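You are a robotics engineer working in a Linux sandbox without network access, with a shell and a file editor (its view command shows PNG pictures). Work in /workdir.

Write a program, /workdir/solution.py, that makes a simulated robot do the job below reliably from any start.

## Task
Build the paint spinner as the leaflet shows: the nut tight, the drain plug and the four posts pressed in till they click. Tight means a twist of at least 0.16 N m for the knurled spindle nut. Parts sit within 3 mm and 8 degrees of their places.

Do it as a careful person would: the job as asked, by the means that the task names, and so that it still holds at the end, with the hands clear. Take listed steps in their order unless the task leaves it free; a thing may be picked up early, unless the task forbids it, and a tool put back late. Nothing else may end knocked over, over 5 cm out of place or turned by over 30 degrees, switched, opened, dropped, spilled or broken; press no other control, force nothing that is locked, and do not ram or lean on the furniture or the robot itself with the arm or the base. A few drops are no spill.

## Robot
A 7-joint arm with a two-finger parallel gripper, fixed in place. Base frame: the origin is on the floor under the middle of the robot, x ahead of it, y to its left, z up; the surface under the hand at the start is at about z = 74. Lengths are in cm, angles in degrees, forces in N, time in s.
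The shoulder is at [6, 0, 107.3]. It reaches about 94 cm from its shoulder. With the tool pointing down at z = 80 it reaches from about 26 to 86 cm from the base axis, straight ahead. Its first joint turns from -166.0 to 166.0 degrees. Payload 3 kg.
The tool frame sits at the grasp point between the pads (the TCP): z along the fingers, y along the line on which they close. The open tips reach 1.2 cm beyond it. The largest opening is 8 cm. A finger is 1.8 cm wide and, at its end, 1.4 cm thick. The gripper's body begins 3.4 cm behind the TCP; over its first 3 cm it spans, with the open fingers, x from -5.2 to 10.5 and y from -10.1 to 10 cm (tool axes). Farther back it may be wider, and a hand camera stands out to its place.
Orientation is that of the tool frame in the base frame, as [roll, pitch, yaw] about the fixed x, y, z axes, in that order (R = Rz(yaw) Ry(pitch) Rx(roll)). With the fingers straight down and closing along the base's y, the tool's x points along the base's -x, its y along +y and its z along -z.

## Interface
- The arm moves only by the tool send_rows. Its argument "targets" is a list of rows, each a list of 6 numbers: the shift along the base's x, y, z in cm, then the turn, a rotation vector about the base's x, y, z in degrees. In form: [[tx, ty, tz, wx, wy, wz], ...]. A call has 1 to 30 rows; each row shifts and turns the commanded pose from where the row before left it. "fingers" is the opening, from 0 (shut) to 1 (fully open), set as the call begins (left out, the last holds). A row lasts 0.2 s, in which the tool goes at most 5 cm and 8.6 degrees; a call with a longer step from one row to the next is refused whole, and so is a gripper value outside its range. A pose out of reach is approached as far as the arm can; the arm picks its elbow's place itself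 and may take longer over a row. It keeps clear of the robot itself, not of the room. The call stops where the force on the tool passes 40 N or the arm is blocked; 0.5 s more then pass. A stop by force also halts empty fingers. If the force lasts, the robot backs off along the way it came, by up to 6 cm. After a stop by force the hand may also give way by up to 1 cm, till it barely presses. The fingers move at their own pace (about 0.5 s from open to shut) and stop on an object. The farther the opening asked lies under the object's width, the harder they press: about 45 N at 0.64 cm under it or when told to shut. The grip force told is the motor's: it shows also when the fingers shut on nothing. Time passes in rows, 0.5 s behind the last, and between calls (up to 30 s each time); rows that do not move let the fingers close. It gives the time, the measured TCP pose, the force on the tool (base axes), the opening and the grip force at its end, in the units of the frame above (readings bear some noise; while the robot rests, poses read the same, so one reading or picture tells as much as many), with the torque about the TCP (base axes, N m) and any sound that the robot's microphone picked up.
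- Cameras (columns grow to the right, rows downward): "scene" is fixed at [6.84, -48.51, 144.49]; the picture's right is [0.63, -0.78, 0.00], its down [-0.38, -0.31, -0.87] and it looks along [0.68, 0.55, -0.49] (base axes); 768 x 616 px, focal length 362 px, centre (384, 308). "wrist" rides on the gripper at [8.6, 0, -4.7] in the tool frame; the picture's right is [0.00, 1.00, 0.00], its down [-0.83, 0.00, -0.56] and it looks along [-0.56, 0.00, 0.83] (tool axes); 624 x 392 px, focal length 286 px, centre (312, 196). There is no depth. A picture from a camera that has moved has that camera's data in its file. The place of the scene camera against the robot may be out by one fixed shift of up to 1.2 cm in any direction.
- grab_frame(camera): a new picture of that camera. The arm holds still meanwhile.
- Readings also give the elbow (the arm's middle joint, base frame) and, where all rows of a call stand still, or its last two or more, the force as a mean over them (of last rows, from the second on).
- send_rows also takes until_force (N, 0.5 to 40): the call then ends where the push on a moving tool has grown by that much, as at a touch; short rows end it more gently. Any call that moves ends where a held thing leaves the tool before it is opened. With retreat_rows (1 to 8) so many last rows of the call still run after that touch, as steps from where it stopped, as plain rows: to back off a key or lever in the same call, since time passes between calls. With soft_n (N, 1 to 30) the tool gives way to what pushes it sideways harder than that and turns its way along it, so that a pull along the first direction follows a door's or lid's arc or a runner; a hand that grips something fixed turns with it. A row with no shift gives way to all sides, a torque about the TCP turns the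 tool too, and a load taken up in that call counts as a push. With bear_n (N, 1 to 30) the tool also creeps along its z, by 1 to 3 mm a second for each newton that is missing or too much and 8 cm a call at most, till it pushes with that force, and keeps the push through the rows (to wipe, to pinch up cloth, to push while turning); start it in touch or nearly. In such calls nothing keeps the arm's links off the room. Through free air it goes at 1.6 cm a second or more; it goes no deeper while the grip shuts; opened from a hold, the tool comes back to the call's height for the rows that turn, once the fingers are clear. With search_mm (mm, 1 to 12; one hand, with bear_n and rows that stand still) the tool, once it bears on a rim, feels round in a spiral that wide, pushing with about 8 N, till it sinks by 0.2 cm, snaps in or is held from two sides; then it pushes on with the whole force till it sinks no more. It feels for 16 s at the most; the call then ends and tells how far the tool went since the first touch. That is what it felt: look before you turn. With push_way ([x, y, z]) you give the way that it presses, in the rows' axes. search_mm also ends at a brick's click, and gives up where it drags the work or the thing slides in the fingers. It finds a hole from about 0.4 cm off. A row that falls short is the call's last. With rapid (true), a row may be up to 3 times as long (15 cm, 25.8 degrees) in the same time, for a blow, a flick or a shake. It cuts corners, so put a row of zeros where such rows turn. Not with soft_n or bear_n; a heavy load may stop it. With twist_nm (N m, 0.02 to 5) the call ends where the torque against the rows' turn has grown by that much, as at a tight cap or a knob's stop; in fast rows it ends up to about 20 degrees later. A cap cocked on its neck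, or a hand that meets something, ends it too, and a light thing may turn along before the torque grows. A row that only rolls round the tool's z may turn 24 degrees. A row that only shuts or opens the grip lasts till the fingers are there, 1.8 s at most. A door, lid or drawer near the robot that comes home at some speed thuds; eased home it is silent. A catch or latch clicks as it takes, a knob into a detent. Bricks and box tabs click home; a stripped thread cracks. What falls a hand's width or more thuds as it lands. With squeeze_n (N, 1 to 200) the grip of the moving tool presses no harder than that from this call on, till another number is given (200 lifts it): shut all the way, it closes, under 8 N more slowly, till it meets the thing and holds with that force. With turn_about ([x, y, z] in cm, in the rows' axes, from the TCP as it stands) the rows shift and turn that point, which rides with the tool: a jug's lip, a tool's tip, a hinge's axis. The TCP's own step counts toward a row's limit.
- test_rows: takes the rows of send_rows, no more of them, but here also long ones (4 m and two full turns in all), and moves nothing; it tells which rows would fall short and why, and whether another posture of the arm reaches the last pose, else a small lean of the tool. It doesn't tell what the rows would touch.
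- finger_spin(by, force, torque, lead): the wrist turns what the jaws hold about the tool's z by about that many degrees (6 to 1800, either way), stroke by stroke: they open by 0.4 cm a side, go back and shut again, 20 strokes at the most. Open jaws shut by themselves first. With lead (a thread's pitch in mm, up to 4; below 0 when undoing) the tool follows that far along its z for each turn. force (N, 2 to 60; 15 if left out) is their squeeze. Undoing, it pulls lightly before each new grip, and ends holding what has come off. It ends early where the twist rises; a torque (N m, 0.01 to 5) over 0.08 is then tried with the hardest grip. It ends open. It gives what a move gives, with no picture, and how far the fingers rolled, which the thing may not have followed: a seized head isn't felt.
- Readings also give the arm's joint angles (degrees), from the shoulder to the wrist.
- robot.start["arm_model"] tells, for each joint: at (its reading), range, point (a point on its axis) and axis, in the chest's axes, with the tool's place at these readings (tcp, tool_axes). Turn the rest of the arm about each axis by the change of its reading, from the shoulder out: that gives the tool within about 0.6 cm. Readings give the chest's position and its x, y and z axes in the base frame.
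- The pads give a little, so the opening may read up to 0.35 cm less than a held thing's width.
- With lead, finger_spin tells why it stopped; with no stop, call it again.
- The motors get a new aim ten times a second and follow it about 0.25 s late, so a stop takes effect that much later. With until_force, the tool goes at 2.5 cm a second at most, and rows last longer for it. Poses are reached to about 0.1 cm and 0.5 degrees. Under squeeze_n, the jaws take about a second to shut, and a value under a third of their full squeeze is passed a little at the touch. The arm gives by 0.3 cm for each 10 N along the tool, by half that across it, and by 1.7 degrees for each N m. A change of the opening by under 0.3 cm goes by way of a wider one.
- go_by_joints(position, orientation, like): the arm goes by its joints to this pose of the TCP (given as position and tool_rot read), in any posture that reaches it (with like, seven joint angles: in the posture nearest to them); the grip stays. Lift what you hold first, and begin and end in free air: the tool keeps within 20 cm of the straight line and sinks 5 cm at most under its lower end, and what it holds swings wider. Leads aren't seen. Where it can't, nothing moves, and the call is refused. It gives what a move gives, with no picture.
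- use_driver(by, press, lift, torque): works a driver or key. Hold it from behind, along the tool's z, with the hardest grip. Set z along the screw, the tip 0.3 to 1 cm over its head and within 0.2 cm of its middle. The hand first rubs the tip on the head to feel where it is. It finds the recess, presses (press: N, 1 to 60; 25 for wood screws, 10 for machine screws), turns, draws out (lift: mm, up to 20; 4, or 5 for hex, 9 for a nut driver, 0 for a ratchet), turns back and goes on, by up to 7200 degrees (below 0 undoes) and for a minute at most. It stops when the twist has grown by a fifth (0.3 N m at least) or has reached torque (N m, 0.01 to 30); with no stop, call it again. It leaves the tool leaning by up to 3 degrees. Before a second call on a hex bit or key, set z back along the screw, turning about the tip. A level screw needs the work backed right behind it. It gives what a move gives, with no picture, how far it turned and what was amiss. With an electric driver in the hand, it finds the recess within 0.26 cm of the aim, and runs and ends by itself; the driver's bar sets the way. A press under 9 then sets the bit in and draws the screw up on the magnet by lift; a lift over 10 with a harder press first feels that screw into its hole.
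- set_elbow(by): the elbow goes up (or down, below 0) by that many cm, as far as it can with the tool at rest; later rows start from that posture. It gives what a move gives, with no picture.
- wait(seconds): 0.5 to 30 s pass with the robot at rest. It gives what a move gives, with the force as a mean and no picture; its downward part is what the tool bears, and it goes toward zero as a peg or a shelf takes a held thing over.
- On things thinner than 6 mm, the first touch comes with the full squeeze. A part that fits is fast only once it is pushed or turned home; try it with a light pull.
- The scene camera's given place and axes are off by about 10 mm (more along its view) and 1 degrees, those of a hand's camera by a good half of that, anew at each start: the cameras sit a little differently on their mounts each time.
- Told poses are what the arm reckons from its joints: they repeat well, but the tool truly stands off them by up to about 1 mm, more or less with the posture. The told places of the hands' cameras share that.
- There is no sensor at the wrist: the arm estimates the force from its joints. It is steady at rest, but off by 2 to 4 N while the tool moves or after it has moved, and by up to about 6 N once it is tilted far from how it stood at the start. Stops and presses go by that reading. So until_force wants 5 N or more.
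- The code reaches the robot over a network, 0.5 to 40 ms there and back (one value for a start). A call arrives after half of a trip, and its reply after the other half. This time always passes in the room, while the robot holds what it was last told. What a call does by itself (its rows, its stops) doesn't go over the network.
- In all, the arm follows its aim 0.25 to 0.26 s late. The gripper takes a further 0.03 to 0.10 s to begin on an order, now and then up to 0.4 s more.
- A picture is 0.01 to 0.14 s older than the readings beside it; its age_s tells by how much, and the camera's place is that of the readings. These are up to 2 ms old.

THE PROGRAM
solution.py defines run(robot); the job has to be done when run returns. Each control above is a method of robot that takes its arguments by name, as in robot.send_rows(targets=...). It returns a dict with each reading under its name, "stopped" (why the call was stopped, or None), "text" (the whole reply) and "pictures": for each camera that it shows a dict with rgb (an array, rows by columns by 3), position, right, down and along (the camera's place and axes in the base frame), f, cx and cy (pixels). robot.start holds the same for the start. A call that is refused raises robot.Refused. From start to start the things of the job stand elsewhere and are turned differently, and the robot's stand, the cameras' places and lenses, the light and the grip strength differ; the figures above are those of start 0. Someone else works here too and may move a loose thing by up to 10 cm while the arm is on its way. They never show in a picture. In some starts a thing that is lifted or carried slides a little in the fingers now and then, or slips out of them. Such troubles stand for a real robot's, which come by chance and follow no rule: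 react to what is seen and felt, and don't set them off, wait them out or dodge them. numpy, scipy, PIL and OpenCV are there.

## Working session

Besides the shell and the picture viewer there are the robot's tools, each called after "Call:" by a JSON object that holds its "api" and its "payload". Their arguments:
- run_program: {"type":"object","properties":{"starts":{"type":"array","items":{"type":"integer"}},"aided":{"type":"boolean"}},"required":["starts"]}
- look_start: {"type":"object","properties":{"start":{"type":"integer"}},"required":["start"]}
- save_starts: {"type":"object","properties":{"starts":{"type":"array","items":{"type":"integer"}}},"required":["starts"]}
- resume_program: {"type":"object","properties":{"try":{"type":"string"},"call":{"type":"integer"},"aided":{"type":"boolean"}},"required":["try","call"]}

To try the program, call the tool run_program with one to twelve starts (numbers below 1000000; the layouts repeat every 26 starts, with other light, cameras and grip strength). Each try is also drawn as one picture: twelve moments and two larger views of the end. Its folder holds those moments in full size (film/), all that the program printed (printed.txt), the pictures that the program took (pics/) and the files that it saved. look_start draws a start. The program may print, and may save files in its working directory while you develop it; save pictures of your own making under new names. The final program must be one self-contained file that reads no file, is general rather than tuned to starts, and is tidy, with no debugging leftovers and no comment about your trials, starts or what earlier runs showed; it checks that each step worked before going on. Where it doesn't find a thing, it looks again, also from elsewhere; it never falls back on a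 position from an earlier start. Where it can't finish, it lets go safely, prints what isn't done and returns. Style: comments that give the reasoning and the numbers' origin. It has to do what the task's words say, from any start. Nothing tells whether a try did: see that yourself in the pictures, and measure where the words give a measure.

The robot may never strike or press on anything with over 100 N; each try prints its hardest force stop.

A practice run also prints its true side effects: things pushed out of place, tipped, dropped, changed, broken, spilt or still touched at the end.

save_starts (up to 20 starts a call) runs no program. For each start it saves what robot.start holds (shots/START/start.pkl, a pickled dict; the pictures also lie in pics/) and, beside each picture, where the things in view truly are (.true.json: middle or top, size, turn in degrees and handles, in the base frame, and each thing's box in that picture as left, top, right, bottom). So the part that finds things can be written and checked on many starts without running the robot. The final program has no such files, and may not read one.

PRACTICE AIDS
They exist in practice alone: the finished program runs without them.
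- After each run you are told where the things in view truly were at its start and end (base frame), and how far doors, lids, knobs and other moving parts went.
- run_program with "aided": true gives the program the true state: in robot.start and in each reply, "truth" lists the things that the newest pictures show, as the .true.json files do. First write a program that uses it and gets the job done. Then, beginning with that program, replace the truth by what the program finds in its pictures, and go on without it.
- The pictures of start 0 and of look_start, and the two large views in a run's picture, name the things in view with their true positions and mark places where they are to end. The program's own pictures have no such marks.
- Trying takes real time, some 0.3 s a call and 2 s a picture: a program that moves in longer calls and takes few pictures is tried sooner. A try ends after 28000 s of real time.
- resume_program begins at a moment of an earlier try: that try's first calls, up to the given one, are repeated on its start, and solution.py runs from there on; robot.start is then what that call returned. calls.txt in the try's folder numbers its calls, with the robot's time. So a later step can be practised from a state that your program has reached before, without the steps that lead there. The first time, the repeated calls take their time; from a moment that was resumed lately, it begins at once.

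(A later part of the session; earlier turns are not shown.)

Call:
{"api": "run_program", "payload": {"starts": [500,501,502,503,504,505,506,507,508,509,510,511]}}

```text
start 500: the program ran to its end; ended at 1095 s after 580 calls; force stops 0; side effects: none; picture: runs/084_start500/film.png
truly, at the start (base frame, cm): splash bowl middle [67.7, 61.6, 76.5], turned 49.0 degrees; spacer sleeve middle [56.6, -4.2, 74.7], turned -163.0 degrees; ball bearing middle [53.6, 9.3, 74.5], turned 26.0 degrees; paint shield middle [87.9, -18.3, 74.6], turned -91.0 degrees; spinner hub middle [64.4, -31.1, 75.6], turned 82.0 degrees; wide washer middle [58.0, -18.9, 74.1], turned -79.0 degrees; red spinner arm middle [69.3, -0.4, 75.8], turned -3.0 degrees; yellow spinner arm middle [70.4, -10.6, 74.4], turned 10.0 degrees; drain plug middle [83.8, 1.5, 75.3], turned -5.0 degrees; red canvas post middle [85.9, 5.3, 76.0], turned 25.0 degrees; red canvas post middle [82.8, 9.5, 76.0], turned 171.0 degrees; yellow canvas post middle [49.1, -4.0, 75.6], turned -56.0 degrees; yellow canvas post middle [80.7, 24.1, 75.6], turned -130.0 degrees; knurled spindle nut middle [44.3, -12.6, 74.7], turned 45.0 degrees; cast spinner foot middle [69.0, 23.0, 81.4], turned -90.0 degrees
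truly, at the end (base frame, cm): splash bowl middle [69.1, 22.9, 78.5], turned -93.0 degrees; spacer sleeve middle [69.0, 22.9, 80.9], turned -139.0 degrees; paint shield middle [69.0, 23.0, 83.3], turned -61.0 degrees; spinner hub middle [69.0, 23.0, 85.6], turned 4.0 degrees; wide washer middle [69.0, 23.0, 87.3], turned -57.0 degrees; red spinner arm middle [69.0, 23.0, 86.0], turned -86.0 degrees; yellow spinner arm middle [69.0, 23.0, 86.8], turned 3.0 degrees; drain plug middle [59.7, 23.4, 77.3], turned -75.0 degrees; red canvas post middle [69.6, 15.0, 87.7], turned 35.0 degrees; red canvas post middle [68.4, 31.0, 87.7], turned 101.0 degrees; yellow canvas post middle [61.0, 22.5, 88.1], turned -37.0 degrees; yellow canvas post middle [77.0, 23.5, 88.1], turned -99.0 degrees; knurled spindle nut middle [69.0, 23.0, 88.2], turned 85.0 degrees; cast spinner foot middle [69.0, 23.0, 81.4], turned -90.0 degrees
The paint spinner is built.

start 501: the program ran to its end; ended at 1131 s after 603 calls; force stops 0; side effects: none; picture: runs/084_start501/film.png
truly, at the start (base frame, cm): splash bowl middle [62.0, 58.0, 76.5], turned 50.0 degrees; spacer sleeve middle [48.9, -5.6, 74.7], turned -33.0 degrees; ball bearing middle [50.3, 7.4, 74.5], turned 142.0 degrees; paint shield middle [57.1, -25.2, 74.6], turned 161.0 degrees; spinner hub middle [61.6, 15.9, 75.6], turned 113.0 degrees; wide washer middle [69.6, -13.7, 75.0], turned -69.0 degrees; red spinner arm middle [70.1, 5.3, 75.8], turned 1.0 degrees; yellow spinner arm middle [69.5, -0.8, 75.8], turned 0.0 degrees; drain plug middle [52.0, 21.8, 75.3], turned -11.0 degrees; red canvas post middle [76.9, -12.5, 76.0], turned 14.0 degrees; red canvas post middle [91.4, -6.2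, 76.0], turned 150.0 degrees; yellow canvas post middle [47.2, 27.2, 75.6], turned -52.0 degrees; yellow canvas post middle [82.0, 15.9, 75.6], turned -122.0 degrees; knurled spindle nut middle [68.2, -7.7, 74.7], turned 151.0 degrees
truly, at the end (base frame, cm): splash bowl middle [68.9, 27.9, 78.5], turned -92.0 degrees; spacer sleeve middle [69.0, 27.9, 80.9], turned -11.0 degrees; paint shield middle [69.0, 28.0, 83.3], turned -178.0 degrees; spinner hub middle [69.0, 28.0, 85.6], turned -88.0 degrees; wide washer middle [69.0, 28.0, 87.3], turned -136.0 degrees; red spinner arm middle [69.0, 28.0, 86.0], turned -88.0 degrees; yellow spinner arm middle [69.0, 28.0, 86.8], turned 1.0 degrees; drain plug middle [59.5, 28.2, 77.3], turned 159.0 degrees; red canvas post middle [69.3, 20.0, 87.7], turned 34.0 degrees; red canvas post middle [68.6, 36.0, 87.7], turned 160.0 degrees; yellow canvas post middle [61.0, 27.8, 88.1], turned -22.0 degrees; yellow canvas post middle [77.0, 28.2, 88.1], turned -54.0 degrees; knurled spindle nut middle [69.0, 28.0, 88.2], turned 171.0 degrees; cast spinner foot middle [69.0, 28.0, 81.4], turned -90.0 degrees
Setback: the washer has moved.
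The paint spinner is built.

start 502: the program ran to its end; ended at 1180 s after 658 calls; force stops 0; side effects: none; picture: runs/084_start502/film.png
truly, at the start (base frame, cm): splash bowl middle [60.6, 63.2, 76.5], turned -93.0 degrees; spacer sleeve middle [44.2, 7.4, 74.7], turned -144.0 degrees; ball bearing middle [59.8, 1.0, 74.5], turned 40.0 degrees; paint shield middle [92.4, 12.7, 74.6], turned 164.0 degrees; spinner hub middle [58.4, -16.0, 75.6], turned -22.0 degrees; wide washer middle [78.8, -0.4, 74.1], turned -75.0 degrees; red spinner arm middle [68.0, 14.5, 75.8], turned 5.0 degrees; yellow spinner arm middle [67.2, 9.0, 75.8], turned 1.0 degrees; drain plug middle [80.4, 14.9, 75.3], turned 94.0 degrees; red canvas post middle [58.3, 33.1, 76.0], turned -59.0 degrees; red canvas post middle [52.1, 39.5, 76.0], turned -168.0 degrees; yellow canvas post middle [45.3, 14.2, 75.6], turned -155.0 degrees; yellow canvas post middle [46.9, 38.4, 75.6], turned 150.0 degrees; knurled spindle nut middle [71.6, 1.9, 74.7], turned 37.0 degrees
truly, at the end (base frame, cm): splash bowl middle [69.0, 37.9, 78.5], turned -90.0 degrees; spacer sleeve middle [69.0, 38.0, 80.9], turned 11.0 degrees; paint shield middle [69.0, 38.0, 83.3], turned -55.0 degrees; spinner hub middle [69.0, 38.0, 85.6], turned -90.0 degrees; wide washer middle [69.0, 38.0, 87.3], turned -47.0 degrees; red spinner arm middle [68.9, 38.0, 86.0], turned 90.0 degrees; yellow spinner arm middle [69.0, 38.0, 86.8], turned -1.0 degrees; drain plug middle [59.6, 37.9, 77.3], turned 97.0 degrees; red canvas post middle [68.9, 30.0, 87.7], turned 31.0 degrees; red canvas post middle [69.0, 46.0, 87.7], turned -128.0 degrees; yellow canvas post middle [61.0, 38.2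, 88.1], turned -144.0 degrees; yellow canvas post middle [77.0, 37.8, 88.1], turned 178.0 degrees; knurled spindle nut middle [69.0, 38.0, 88.2], turned 68.0 degrees; cast spinner foot middle [69.0, 38.0, 81.4], turned -90.0 degrees
Setback: the sleeve slipped out of the fingers.
Setback: the shield slipped out of the fingers.
The paint spinner is built.

start 503: the program ran to its end; ended at 1199 s after 616 calls; force stops 0; side effects: none; picture: runs/084_start503/film.png
truly, at the start (base frame, cm): splash bowl middle [20.4, 76.8, 76.5], turned -111.0 degrees; spacer sleeve middle [80.9, 26.3, 74.7], turned 83.0 degrees; ball bearing middle [67.5, 24.0, 74.5], turned -5.0 degrees; paint shield middle [51.5, 24.9, 74.6], turned 84.0 degrees; spinner hub middle [31.1, 35.2, 75.6], turned -59.0 degrees; wide washer middle [63.2, 27.7, 74.1], turned -45.0 degrees; red spinner arm middle [60.0, 46.1, 75.8], turned 52.0 degrees; yellow spinner arm middle [63.8, 41.5, 75.8], turned 45.0 degrees; drain plug middle [27.3, 51.4, 75.3], turned -12.0 degrees; red canvas post middle [41.0, 29.7, 76.0], turned 10.0 degrees; red canvas post middle [32.1, 54.1, 76.0], turned 92.0 degrees; yellow canvas post middle [78.7, 48.1, 75.6], turned 72.0 degrees; yellow canvas post middle [67.8, 61.8, 75.6], turned 175.0 degrees; knurled spindle nut middle [72.2, 37.4, 74.7], turned -14.0 degrees
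truly, at the end (base frame, cm): splash bowl middle [43.1, 61.4, 78.5], turned -45.0 degrees; spacer sleeve middle [43.0, 61.5, 80.9], turned -29.0 degrees; paint shield middle [43.0, 61.5, 83.3], turned 145.0 degrees; spinner hub middle [43.1, 61.5, 85.6], turned -43.0 degrees; wide washer middle [43.1, 61.5, 87.3], turned 15.0 degrees; red spinner arm middle [43.0, 61.5, 86.0], turned 138.0 degrees; yellow spinner arm middle [43.1, 61.6, 86.8], turned -133.0 degrees; drain plug middle [36.4, 54.8, 77.3], turned 28.0 degrees; red canvas post middle [48.9, 56.1, 87.7], turned 60.0 degrees; red canvas post middle [37.1, 66.9, 87.7], turned 124.0 degrees; yellow canvas post middle [37.6, 55.7, 88.1], turned -97.0 degrees; yellow canvas post middle [48.5, 67.4, 88.1], turned 76.0 degrees; knurled spindle nut middle [43.1, 61.5, 88.2], turned 46.0 degrees; cast spinner foot middle [43.1, 61.5, 81.4], turned -45.0 degrees
Setback: the yellow arm slipped out of the fingers.
The paint spinner is built.

start 504: the program ran to its end; ended at 1275 s after 683 calls; force stops 0; side effects: none; picture: runs/084_start504/film.png
truly, at the start (base frame, cm): splash bowl middle [56.9, 62.6, 76.5], turned -5.0 degrees; spacer sleeve middle [92.4, 1.2, 74.7], turned -152.0 degrees; ball bearing middle [60.2, -19.9, 74.5], turned 89.0 degrees; paint shield middle [84.8, -7.4, 74.6], turned -36.0 degrees; spinner hub middle [71.4, -2.2, 75.6], turned 57.0 degrees; wide washer middle [77.2, -4.5, 74.1], turned -96.0 degrees; red spinner arm middle [79.4, 10.3, 75.4], turned -3.0 degrees; yellow spinner arm middle [70.3, 4.3, 75.8], turned 5.0 degrees; drain plug middle [56.6, -14.2, 75.3], turned 52.0 degrees; red canvas post middle [80.8, 19.0, 76.0], turned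 113.0 degrees; red canvas post middle [72.5, 45.6, 76.0], turned 142.0 degrees; yellow canvas post middle [58.0, 44.2, 75.6], turned -8.0 degrees; yellow canvas post middle [49.0, 0.8, 75.6], turned 18.0 degrees; knurled spindle nut middle [75.6, -9.6, 74.7], turned 24.0 degrees
truly, at the end (base frame, cm): splash bowl middle [69.0, 33.1, 78.5], turned -90.0 degrees; spacer sleeve middle [69.0, 32.9, 80.9], turned 102.0 degrees; paint shield middle [69.1, 33.0, 83.3], turned -146.0 degrees; spinner hub middle [69.0, 33.0, 85.6], turned 5.0 degrees; wide washer middle [69.1, 33.0, 87.3], turned -73.0 degrees; red spinner arm middle [69.0, 33.0, 86.0], turned -85.0 degrees; yellow spinner arm middle [69.0, 33.0, 86.8], turned 6.0 degrees; drain plug middle [59.6, 33.0, 77.3], turned 52.0 degrees; red canvas post middle [68.3, 40.9, 87.7], turned -6.0 degrees; red canvas post middle [69.7, 25.0, 87.7], turned -158.0 degrees; yellow canvas post middle [77.0, 33.7, 88.1], turned 52.0 degrees; yellow canvas post middle [61.1, 32.2, 88.1], turned 48.0 degrees; knurled spindle nut middle [69.0, 33.0, 88.2], turned 54.0 degrees; cast spinner foot middle [69.0, 33.0, 81.4], turned -90.0 degrees
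Setback: the fingers missed the hub.
Setback: the red arm slipped out of the fingers.
The paint spinner is built.

start 505: the program ran to its end; ended at 1107 s after 581 calls; force stops 0; side effects: none; picture: runs/084_start505/film.png
truly, at the start (base frame, cm): splash bowl middle [69.3, 51.7, 76.5], turned -99.0 degrees; spacer sleeve middle [47.8, -16.7, 74.7], turned 145.0 degrees; ball bearing middle [89.5, -14.2, 74.5], turned 124.0 degrees; paint shield middle [81.7, -11.8, 74.6], turned -156.0 degrees; spinner hub middle [75.0, -26.0, 75.6], turned -88.0 degrees; wide washer middle [73.9, -8.2, 74.1], turned -83.0 degrees; red spinner arm middle [76.2, 5.1, 75.8], turned 4.0 degrees; yellow spinner arm middle [74.5, -0.2, 75.8], turned -1.0 degrees; drain plug middle [50.8, 26.3, 75.3], turned 147.0 degrees; red canvas post middle [62.8, 35.5, 76.0], turned -1.0 degrees; red canvas post middle [61.2, 16.6, 76.0], turned -169.0 degrees; yellow canvas post middle [64.2, 8.4, 74.7], turned 0.0 degrees; yellow canvas post middle [62.2, -13.4, 75.6], turned 151.0 degrees; knurled spindle nut middle [55.2, -3.6, 74.7], turned 80.0 degrees; cast spinner foot middle [74.0, 28.0, 81.4], turned -90.0 degrees
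truly, at the end (base frame, cm): splash bowl middle [74.0, 27.9, 78.5], turned -91.0 degrees; spacer sleeve middle [74.0, 28.0, 80.9], turned 165.0 degrees; paint shield middle [73.9, 27.9, 83.3], turned -137.0 degrees; spinner hub middle [74.0, 28.0, 85.6], turned -90.0 degrees; wide washer middle [74.0, 28.0, 87.3], turned -56.0 degrees; red spinner arm middle [74.0, 28.0, 86.0], turned 91.0 degrees; yellow spinner arm middle [74.0, 28.0, 86.8], turned 0.0 degrees; drain plug middle [64.7, 28.1, 77.3], turned 147.0 degrees; red canvas post middle [73.9, 36.0, 87.7], turned 60.0 degrees; red canvas post middle [74.1, 20.0, 87.7], turned -169.0 degrees; yellow canvas post middle [82.0, 28.0, 88.1], turned 148.0 degrees; yellow canvas post middle [66.0, 28.0, 88.1], turned 170.0 degrees; knurled spindle nut middle [74.0, 28.0, 88.2], turned 95.0 degrees; cast spinner foot middle [74.0, 28.0, 81.4], turned -90.0 degrees
Setback: the red arm slipped out of the fingers.
The paint spinner is built.

start 506: the program ran to its end; ended at 1296 s after 691 calls; force stops 0; side effects: none; picture: runs/084_start506/film.png
truly, at the start (base frame, cm): splash bowl middle [60.7, 43.4, 76.5], turned 85.0 degrees; spacer sleeve middle [76.8, 1.6, 74.7], turned -22.0 degrees; ball bearing middle [50.0, -29.4, 74.5], turned -4.0 degrees; paint shield middle [75.3, -38.0, 74.6], turned -64.0 degrees; spinner hub middle [60.1, -25.1, 75.6], turned -117.0 degrees; wide washer middle [83.6, -30.8, 74.1], turned -54.0 degrees; red spinner arm middle [73.7, -9.8, 75.8], turned 7.0 degrees; yellow spinner arm middle [75.2, -17.2, 75.8], turned 5.0 degrees; drain plug middle [68.9, 1.8, 75.3], turned -145.0 degrees; red canvas post middle [81.7, -23.1, 76.0], turned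 60.0 degrees; red canvas post middle [63.4, 21.1, 76.0], turned -61.0 degrees; yellow canvas post middle [88.4, -18.6, 75.6], turned -6.0 degrees; yellow canvas post middle [52.2, -19.3, 75.6], turned 87.0 degrees; knurled spindle nut middle [92.0, -12.4, 74.7], turned -84.0 degrees
truly, at the end (base frame, cm): splash bowl middle [73.9, 13.0, 78.5], turned -90.0 degrees; spacer sleeve middle [74.0, 13.0, 80.9], turned -22.0 degrees; paint shield middle [74.0, 13.0, 83.3], turned -164.0 degrees; spinner hub middle [74.0, 13.0, 85.6], turned 173.0 degrees; wide washer middle [73.9, 13.0, 87.3], turned -36.0 degrees; red spinner arm middle [74.0, 13.0, 86.0], turned 83.0 degrees; yellow spinner arm middle [74.0, 13.0, 86.8], turned -7.0 degrees; drain plug middle [64.5, 13.0, 77.3], turned -165.0 degrees; red canvas post middle [73.1, 5.1, 87.7], turned -99.0 degrees; red canvas post middle [75.0, 20.9, 87.7], turned -10.0 degrees; yellow canvas post middle [82.0, 12.1, 88.1], turned -25.0 degrees; yellow canvas post middle [66.1, 14.0, 88.1], turned 97.0 degrees; knurled spindle nut middle [74.0, 13.0, 88.2], turned 24.0 degrees; cast spinner foot middle [74.0, 13.0, 81.4], turned -90.0 degrees
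Setback: the red arm slipped out of the fingers.
Setback: the nut slipped out of the fingers.
The paint spinner is built.

start 507: the program ran to its end; ended at 1415 s after 744 calls; force stops 0; side effects: none; picture: runs/084_start507/film.png
truly, at the start (base frame, cm): splash bowl middle [17.6, 77.4, 76.5], turned 109.0 degrees; spacer sleeve middle [67.5, 48.0, 74.7], turned 57.0 degrees; ball bearing middle [60.9, 20.9, 74.5], turned -22.0 degrees; paint shield middle [78.6, 18.1, 74.6], turned 167.0 degrees; spinner hub middle [31.5, 38.5, 75.6], turned -92.0 degrees; wide washer middle [78.0, 32.6, 74.1], turned -63.0 degrees; red spinner arm middle [60.9, 48.3, 75.8], turned 49.0 degrees; yellow spinner arm middle [72.2, 44.3, 74.4], turned 38.0 degrees; drain plug middle [71.0, 51.8, 75.3], turned 44.0 degrees; red canvas post middle [64.9, 26.5, 76.0], turned 162.0 degrees; red canvas post middle [52.5, 53.4, 76.0], turned 55.0 degrees; yellow canvas post middle [55.5, 27.1, 75.6], turned 38.0 degrees; yellow canvas post middle [72.1, 36.0, 75.6], turned -177.0 degrees; knurled spindle nut middle [54.1, 32.5, 74.7], turned -79.0 degrees
truly, at the end (base frame, cm): splash bowl middle [43.0, 61.5, 78.5], turned -41.0 degrees; spacer sleeve middle [43.1, 61.5, 80.9], turned 68.0 degrees; paint shield middle [43.1, 61.5, 83.3], turned -134.0 degrees; spinner hub middle [43.1, 61.5, 85.6], turned -136.0 degrees; wide washer middle [43.1, 61.5, 87.3], turned 166.0 degrees; red spinner arm middle [43.0, 61.5, 86.0], turned -46.0 degrees; yellow spinner arm middle [43.1, 61.6, 86.8], turned 44.0 degrees; drain plug middle [36.8, 54.4, 77.3], turned -39.0 degrees; red canvas post middle [48.6, 55.8, 87.7], turned 10.0 degrees; red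 canvas post middle [37.5, 67.2, 87.7], turned 95.0 degrees; yellow canvas post middle [48.8, 67.2, 88.1], turned 113.0 degrees; yellow canvas post middle [37.4, 56.0, 88.1], turned -178.0 degrees; knurled spindle nut middle [43.1, 61.5, 88.2], turned -70.0 degrees; cast spinner foot middle [43.1, 61.5, 81.4], turned -45.0 degrees
Setback: the plug does not click.
Setback: the bearing slipped out of the fingers.
Setback: the red post slipped out of the fingers.
The paint spinner is built.

start 508: the program ran to its end; ended at 1211 s after 648 calls; force stops 0; side effects: none; picture: runs/084_start508/film.png
truly, at the start (base frame, cm): splash bowl middle [60.3, 48.0, 76.5], turned -4.0 degrees; spacer sleeve middle [48.1, -2.0, 74.7], turned 157.0 degrees; ball bearing middle [37.4, -2.4, 74.5], turned 56.0 degrees; paint shield middle [59.9, -33.6, 74.6], turned 92.0 degrees; spinner hub middle [89.1, -14.6, 75.6], turned -56.0 degrees; wide washer middle [58.5, -14.0, 74.1], turned -60.0 degrees; red spinner arm middle [56.4, 6.1, 74.4], turned 5.0 degrees; yellow spinner arm middle [72.7, -13.1, 75.6], turned 8.0 degrees; drain plug middle [49.8, -6.3, 75.3], turned -3.0 degrees; red canvas post middle [56.9, -3.2, 76.0], turned 25.0 degrees; red canvas post middle [68.7, 31.9, 76.0], turned -68.0 degrees; yellow canvas post middle [83.4, 19.5, 75.6], turned 81.0 degrees; yellow canvas post middle [82.0, -6.0, 75.6], turned 117.0 degrees; knurled spindle nut middle [63.7, -25.5, 74.7], turned -82.0 degrees
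truly, at the end (base frame, cm): splash bowl middle [69.0, 18.1, 78.5], turned -89.0 degrees; spacer sleeve middle [69.0, 18.0, 80.9], turned 177.0 degrees; paint shield middle [69.0, 17.9, 83.3], turned 112.0 degrees; spinner hub middle [69.0, 18.0, 85.6], turned -92.0 degrees; wide washer middle [69.0, 18.0, 87.3], turned -69.0 degrees; red spinner arm middle [68.9, 18.0, 86.0], turned 89.0 degrees; yellow spinner arm middle [69.0, 18.0, 86.8], turned 0.0 degrees; drain plug middle [59.6, 17.9, 77.3], turned -63.0 degrees; red canvas post middle [69.1, 26.0, 87.7], turned 47.0 degrees; red canvas post middle [68.8, 10.0, 87.7], turned -18.0 degrees; yellow canvas post middle [61.0, 18.1, 88.1], turned 131.0 degrees; yellow canvas post middle [77.0, 17.9, 88.1], turned 128.0 degrees; knurled spindle nut middle [69.0, 18.0, 88.2], turned -62.0 degrees; cast spinner foot middle [69.0, 18.0, 81.4], turned -90.0 degrees
The paint spinner is built.

start 509: the program ran to its end; ended at 1241 s after 667 calls; force stops 0; side effects: none; picture: runs/084_start509/film.png
truly, at the start (base frame, cm): splash bowl middle [57.8, 51.5, 76.5], turned -74.0 degrees; spacer sleeve middle [59.8, -11.2, 74.7], turned -147.0 degrees; ball bearing middle [54.2, 15.4, 74.5], turned 109.0 degrees; paint shield middle [46.6, -13.0, 74.6], turned -165.0 degrees; spinner hub middle [89.9, -10.5, 75.6], turned 52.0 degrees; wide washer middle [75.5, -23.5, 74.1], turned -92.0 degrees; red spinner arm middle [65.4, -1.0, 75.5], turned -2.0 degrees; yellow spinner arm middle [75.5, -6.7, 75.8], turned -2.0 degrees; drain plug middle [81.7, 34.9, 75.3], turned -37.0 degrees; red canvas post middle [69.6, 11.3, 76.0], turned 23.0 degrees; red canvas post middle [87.0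, 15.7, 76.0], turned 46.0 degrees; yellow canvas post middle [58.7, 7.3, 75.6], turned 87.0 degrees; yellow canvas post middle [65.2, 12.3, 75.6], turned -67.0 degrees; knurled spindle nut middle [50.2, 9.3, 74.7], turned -12.0 degrees
truly, at the end (base frame, cm): splash bowl middle [73.9, 22.9, 78.5], turned -91.0 degrees; spacer sleeve middle [73.9, 22.9, 80.9], turned -138.0 degrees; paint shield middle [73.9, 23.0, 83.3], turned -145.0 degrees; spinner hub middle [73.9, 23.0, 85.6], turned 90.0 degrees; wide washer middle [74.0, 23.0, 87.3], turned -146.0 degrees; red spinner arm middle [73.9, 23.1, 86.0], turned 90.0 degrees; yellow spinner arm middle [74.0, 23.0, 86.8], turned 0.0 degrees; drain plug middle [64.5, 23.1, 77.3], turned 103.0 degrees; red canvas post middle [73.9, 31.1, 87.7], turned 84.0 degrees; red canvas post middle [73.9, 15.1, 87.7], turned -5.0 degrees; yellow canvas post middle [66.0, 23.0, 88.1], turned 106.0 degrees; yellow canvas post middle [82.0, 23.0, 88.1], turned -118.0 degrees; knurled spindle nut middle [73.9, 23.0, 88.2], turned 7.0 degrees; cast spinner foot middle [73.9, 23.0, 81.4], turned -90.0 degrees
The paint spinner is built.

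start 510: the program ran to its end; ended at 1148 s after 608 calls; force stops 0; side effects: none; picture: runs/084_start510/film.png
truly, at the start (base frame, cm): splash bowl middle [79.0, -12.0, 76.5], turned -56.0 degrees; spacer sleeve middle [48.4, -27.6, 74.7], turned 65.0 degrees; ball bearing middle [42.2, -67.3, 74.5], turned 171.0 degrees; paint shield middle [31.3, -42.2, 74.6], turned -35.0 degrees; spinner hub middle [67.7, -49.0, 75.6], turned -171.0 degrees; wide washer middle [26.3, -56.2, 74.1], turned -144.0 degrees; red spinner arm middle [44.3, -52.0, 75.8], turned -42.0 degrees; yellow spinner arm middle [41.5, -56.8, 75.8], turned -45.0 degrees; drain plug middle [22.9, -61.3, 75.3], turned 134.0 degrees; red canvas post middle [49.0, -51.6, 75.3], turned -27.0 degrees; red canvas post middle [45.6, -23.2, 76.0], turned -77.0 degrees; yellow canvas post middle [49.6, -32.4, 75.6], turned -171.0 degrees; yellow canvas post middle [55.9, -61.1, 75.6], turned -61.0 degrees; knurled spindle nut middle [36.6, -71.5, 74.7], turned 95.0 degrees
truly, at the end (base frame, cm): splash bowl middle [61.6, -36.0, 78.5], turned -133.0 degrees; spacer sleeve middle [61.6, -36.1, 80.9], turned -105.0 degrees; paint shield middle [61.5, -36.0, 83.3], turned -64.0 degrees; spinner hub middle [61.5, -36.0, 85.6], turned -135.0 degrees; wide washer middle [61.5, -36.1, 87.3], turned -165.0 degrees; red spinner arm middle [61.6, -36.0, 86.0], turned 45.0 degrees; yellow spinner arm middle [61.6, -36.0, 86.8], turned -45.0 degrees; drain plug middle [54.7, -29.6, 77.3], turned 94.0 degrees; red canvas post middle [67.2, -30.4, 87.7], turned 2.0 degrees; red canvas post middle [55.9, -41.7, 87.7], turned -117.0 degrees; yellow canvas post middle [56.0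, -30.4, 88.1], turned 129.0 degrees; yellow canvas post middle [67.2, -41.7, 88.1], turned -11.0 degrees; knurled spindle nut middle [61.5, -36.1, 88.2], turned 65.0 degrees; cast spinner foot middle [61.5, -36.1, 81.4], turned -135.0 degrees
The paint spinner is built.

start 511: the program ran to its end; ended at 1249 s after 664 calls; force stops 0; side effects: none; picture: runs/084_start511/film.png
truly, at the start (base frame, cm): splash bowl middle [53.2, 37.2, 76.5], turned -107.0 degrees; spacer sleeve middle [48.1, -4.3, 74.7], turned 83.0 degrees; ball bearing middle [48.7, -31.5, 74.5], turned 96.0 degrees; paint shield middle [77.0, -31.4, 74.6], turned -150.0 degrees; spinner hub middle [47.8, -24.5, 75.6], turned -121.0 degrees; red spinner arm middle [72.4, -14.3, 75.8], turned -5.0 degrees; yellow spinner arm middle [69.5, -20.8, 75.8], turned 0.0 degrees; drain plug middle [54.8, 5.2, 75.3], turned 65.0 degrees; red canvas post middle [57.6, -24.5, 76.0], turned 90.0 degrees; red canvas post middle [78.1, -2.7, 76.0], turned -78.0 degrees; yellow canvas post middle [56.2, -10.8, 75.6], turned 163.0 degrees; yellow canvas post middle [94.1, -11.5, 75.6], turned -30.0 degrees; knurled spindle nut middle [53.6, -0.4, 74.7], turned -60.0 degrees
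truly, at the end (base frame, cm): splash bowl middle [69.0, 8.0, 78.5], turned -89.0 degrees; spacer sleeve middle [69.0, 8.0, 80.9], turned 93.0 degrees; paint shield middle [69.0, 7.9, 83.3], turned -141.0 degrees; spinner hub middle [69.1, 8.0, 85.6], turned -179.0 degrees; wide washer middle [69.0, 7.9, 87.3], turned -66.0 degrees; red spinner arm middle [69.1, 8.0, 86.0], turned 91.0 degrees; yellow spinner arm middle [69.1, 8.0, 86.8], turned 1.0 degrees; drain plug middle [59.6, 7.8, 77.3], turned -76.0 degrees; red canvas post middle [69.2, 0.0, 87.7], turned 89.0 degrees; red canvas post middle [69.0, 16.0, 87.7], turned 162.0 degrees; yellow canvas post middle [77.1, 8.1, 88.2], turned 111.0 degrees; yellow canvas post middle [61.1, 7.9, 88.1], turned 179.0 degrees; knurled spindle nut middle [69.0, 8.0, 88.2], turned -51.0 degrees; cast spinner foot middle [69.0, 8.0, 81.4], turned -90.0 degrees
Setback: the plug does not click.
The paint spinner is built.
```

```bash
cd /workdir; for d in runs/084_*; do echo "== $d"; cut -c1-140 $d/printed.txt; done
```

```text
== runs/084_start500
The paint spinner is built.
== runs/084_start501
Setback: the washer has moved.
The paint spinner is built.
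== runs/084_start502
Setback: the sleeve slipped out of the fingers.
Setback: the shield slipped out of the fingers.
The paint spinner is built.
== runs/084_start503
Setback: the yellow arm slipped out of the fingers.
The paint spinner is built.
== runs/084_start504
Setback: the fingers missed the hub.
Setback: the red arm slipped out of the fingers.
The paint spinner is built.
== runs/084_start505
Setback: the red arm slipped out of the fingers.
The paint spinner is built.
== runs/084_start506
Setback: the red arm slipped out of the fingers.
Setback: the nut slipped out of the fingers.
The paint spinner is built.
== runs/084_start507
Setback: the plug does not click.
Setback: the bearing slipped out of the fingers.
Setback: the red post slipped out of the fingers.
The paint spinner is built.
== runs/084_start508
The paint spinner is built.
== runs/084_start509
The paint spinner is built.
== runs/084_start510
The paint spinner is built.
== runs/084_start511
Setback: the plug does not click.
The paint spinner is built.
```

View /workdir/runs/084_start511/film.png

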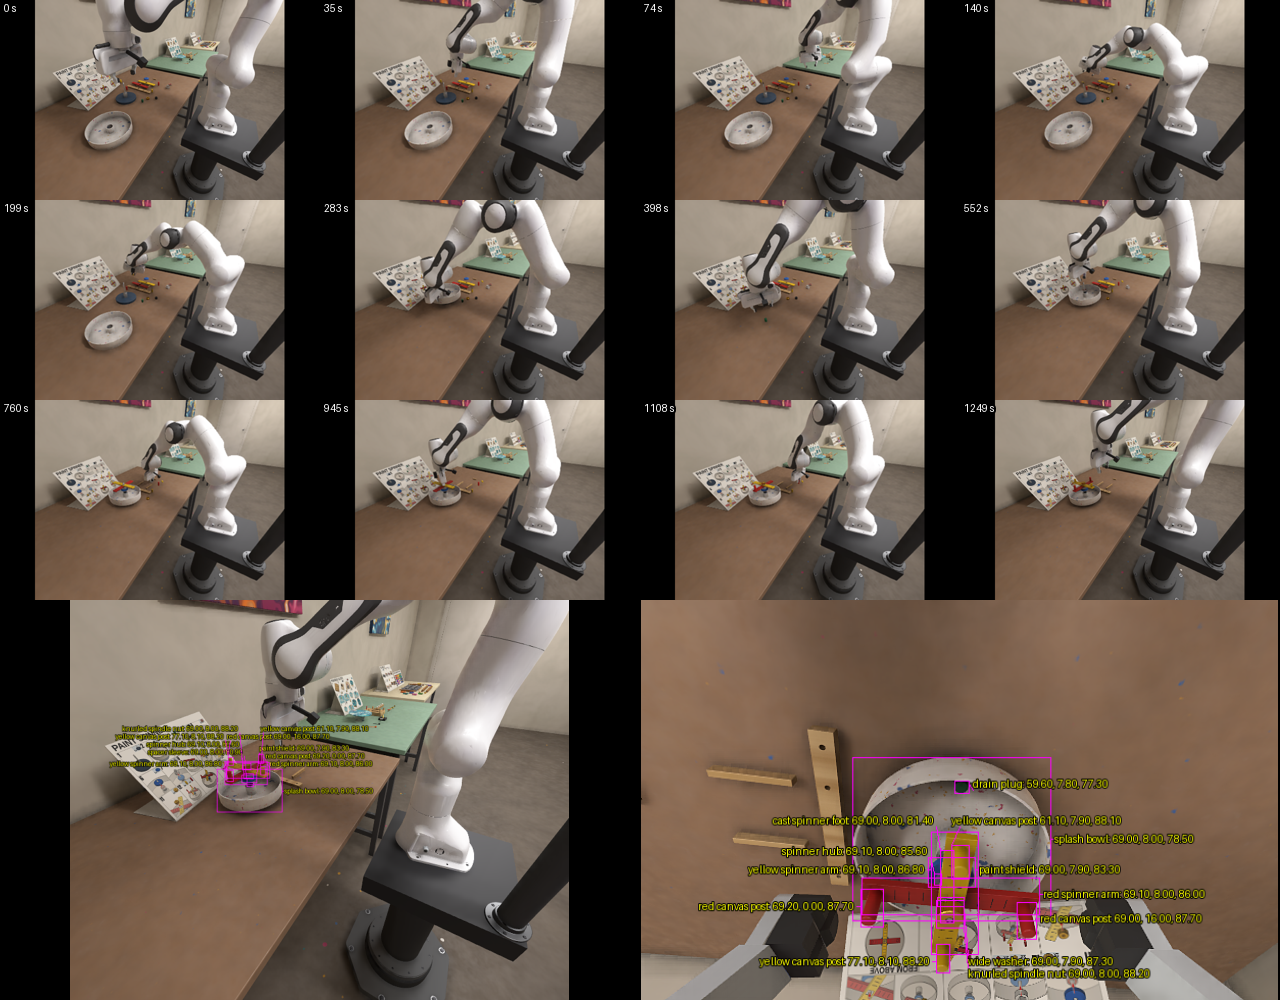

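```bash
cd /workdir; for s in 507 511 509; do echo == $s; grep -n "bear_n" runs/084_start$s/calls.txt | cut -c1-260; done; head -3 runs/084_start511/calls.txt | cut -c1-300; grep -l "plug does not click" runs/0[6-8]*/printed.txt runs/0[6-8]*/out.txt
```

```text
== 507
== 511
== 509
1 2.6 s send_rows
2 3.6 s go_by_joints
3 4.7 s send_rows
runs/068_start311/printed.txt
runs/084_start507/printed.txt
runs/084_start511/printed.txt
```

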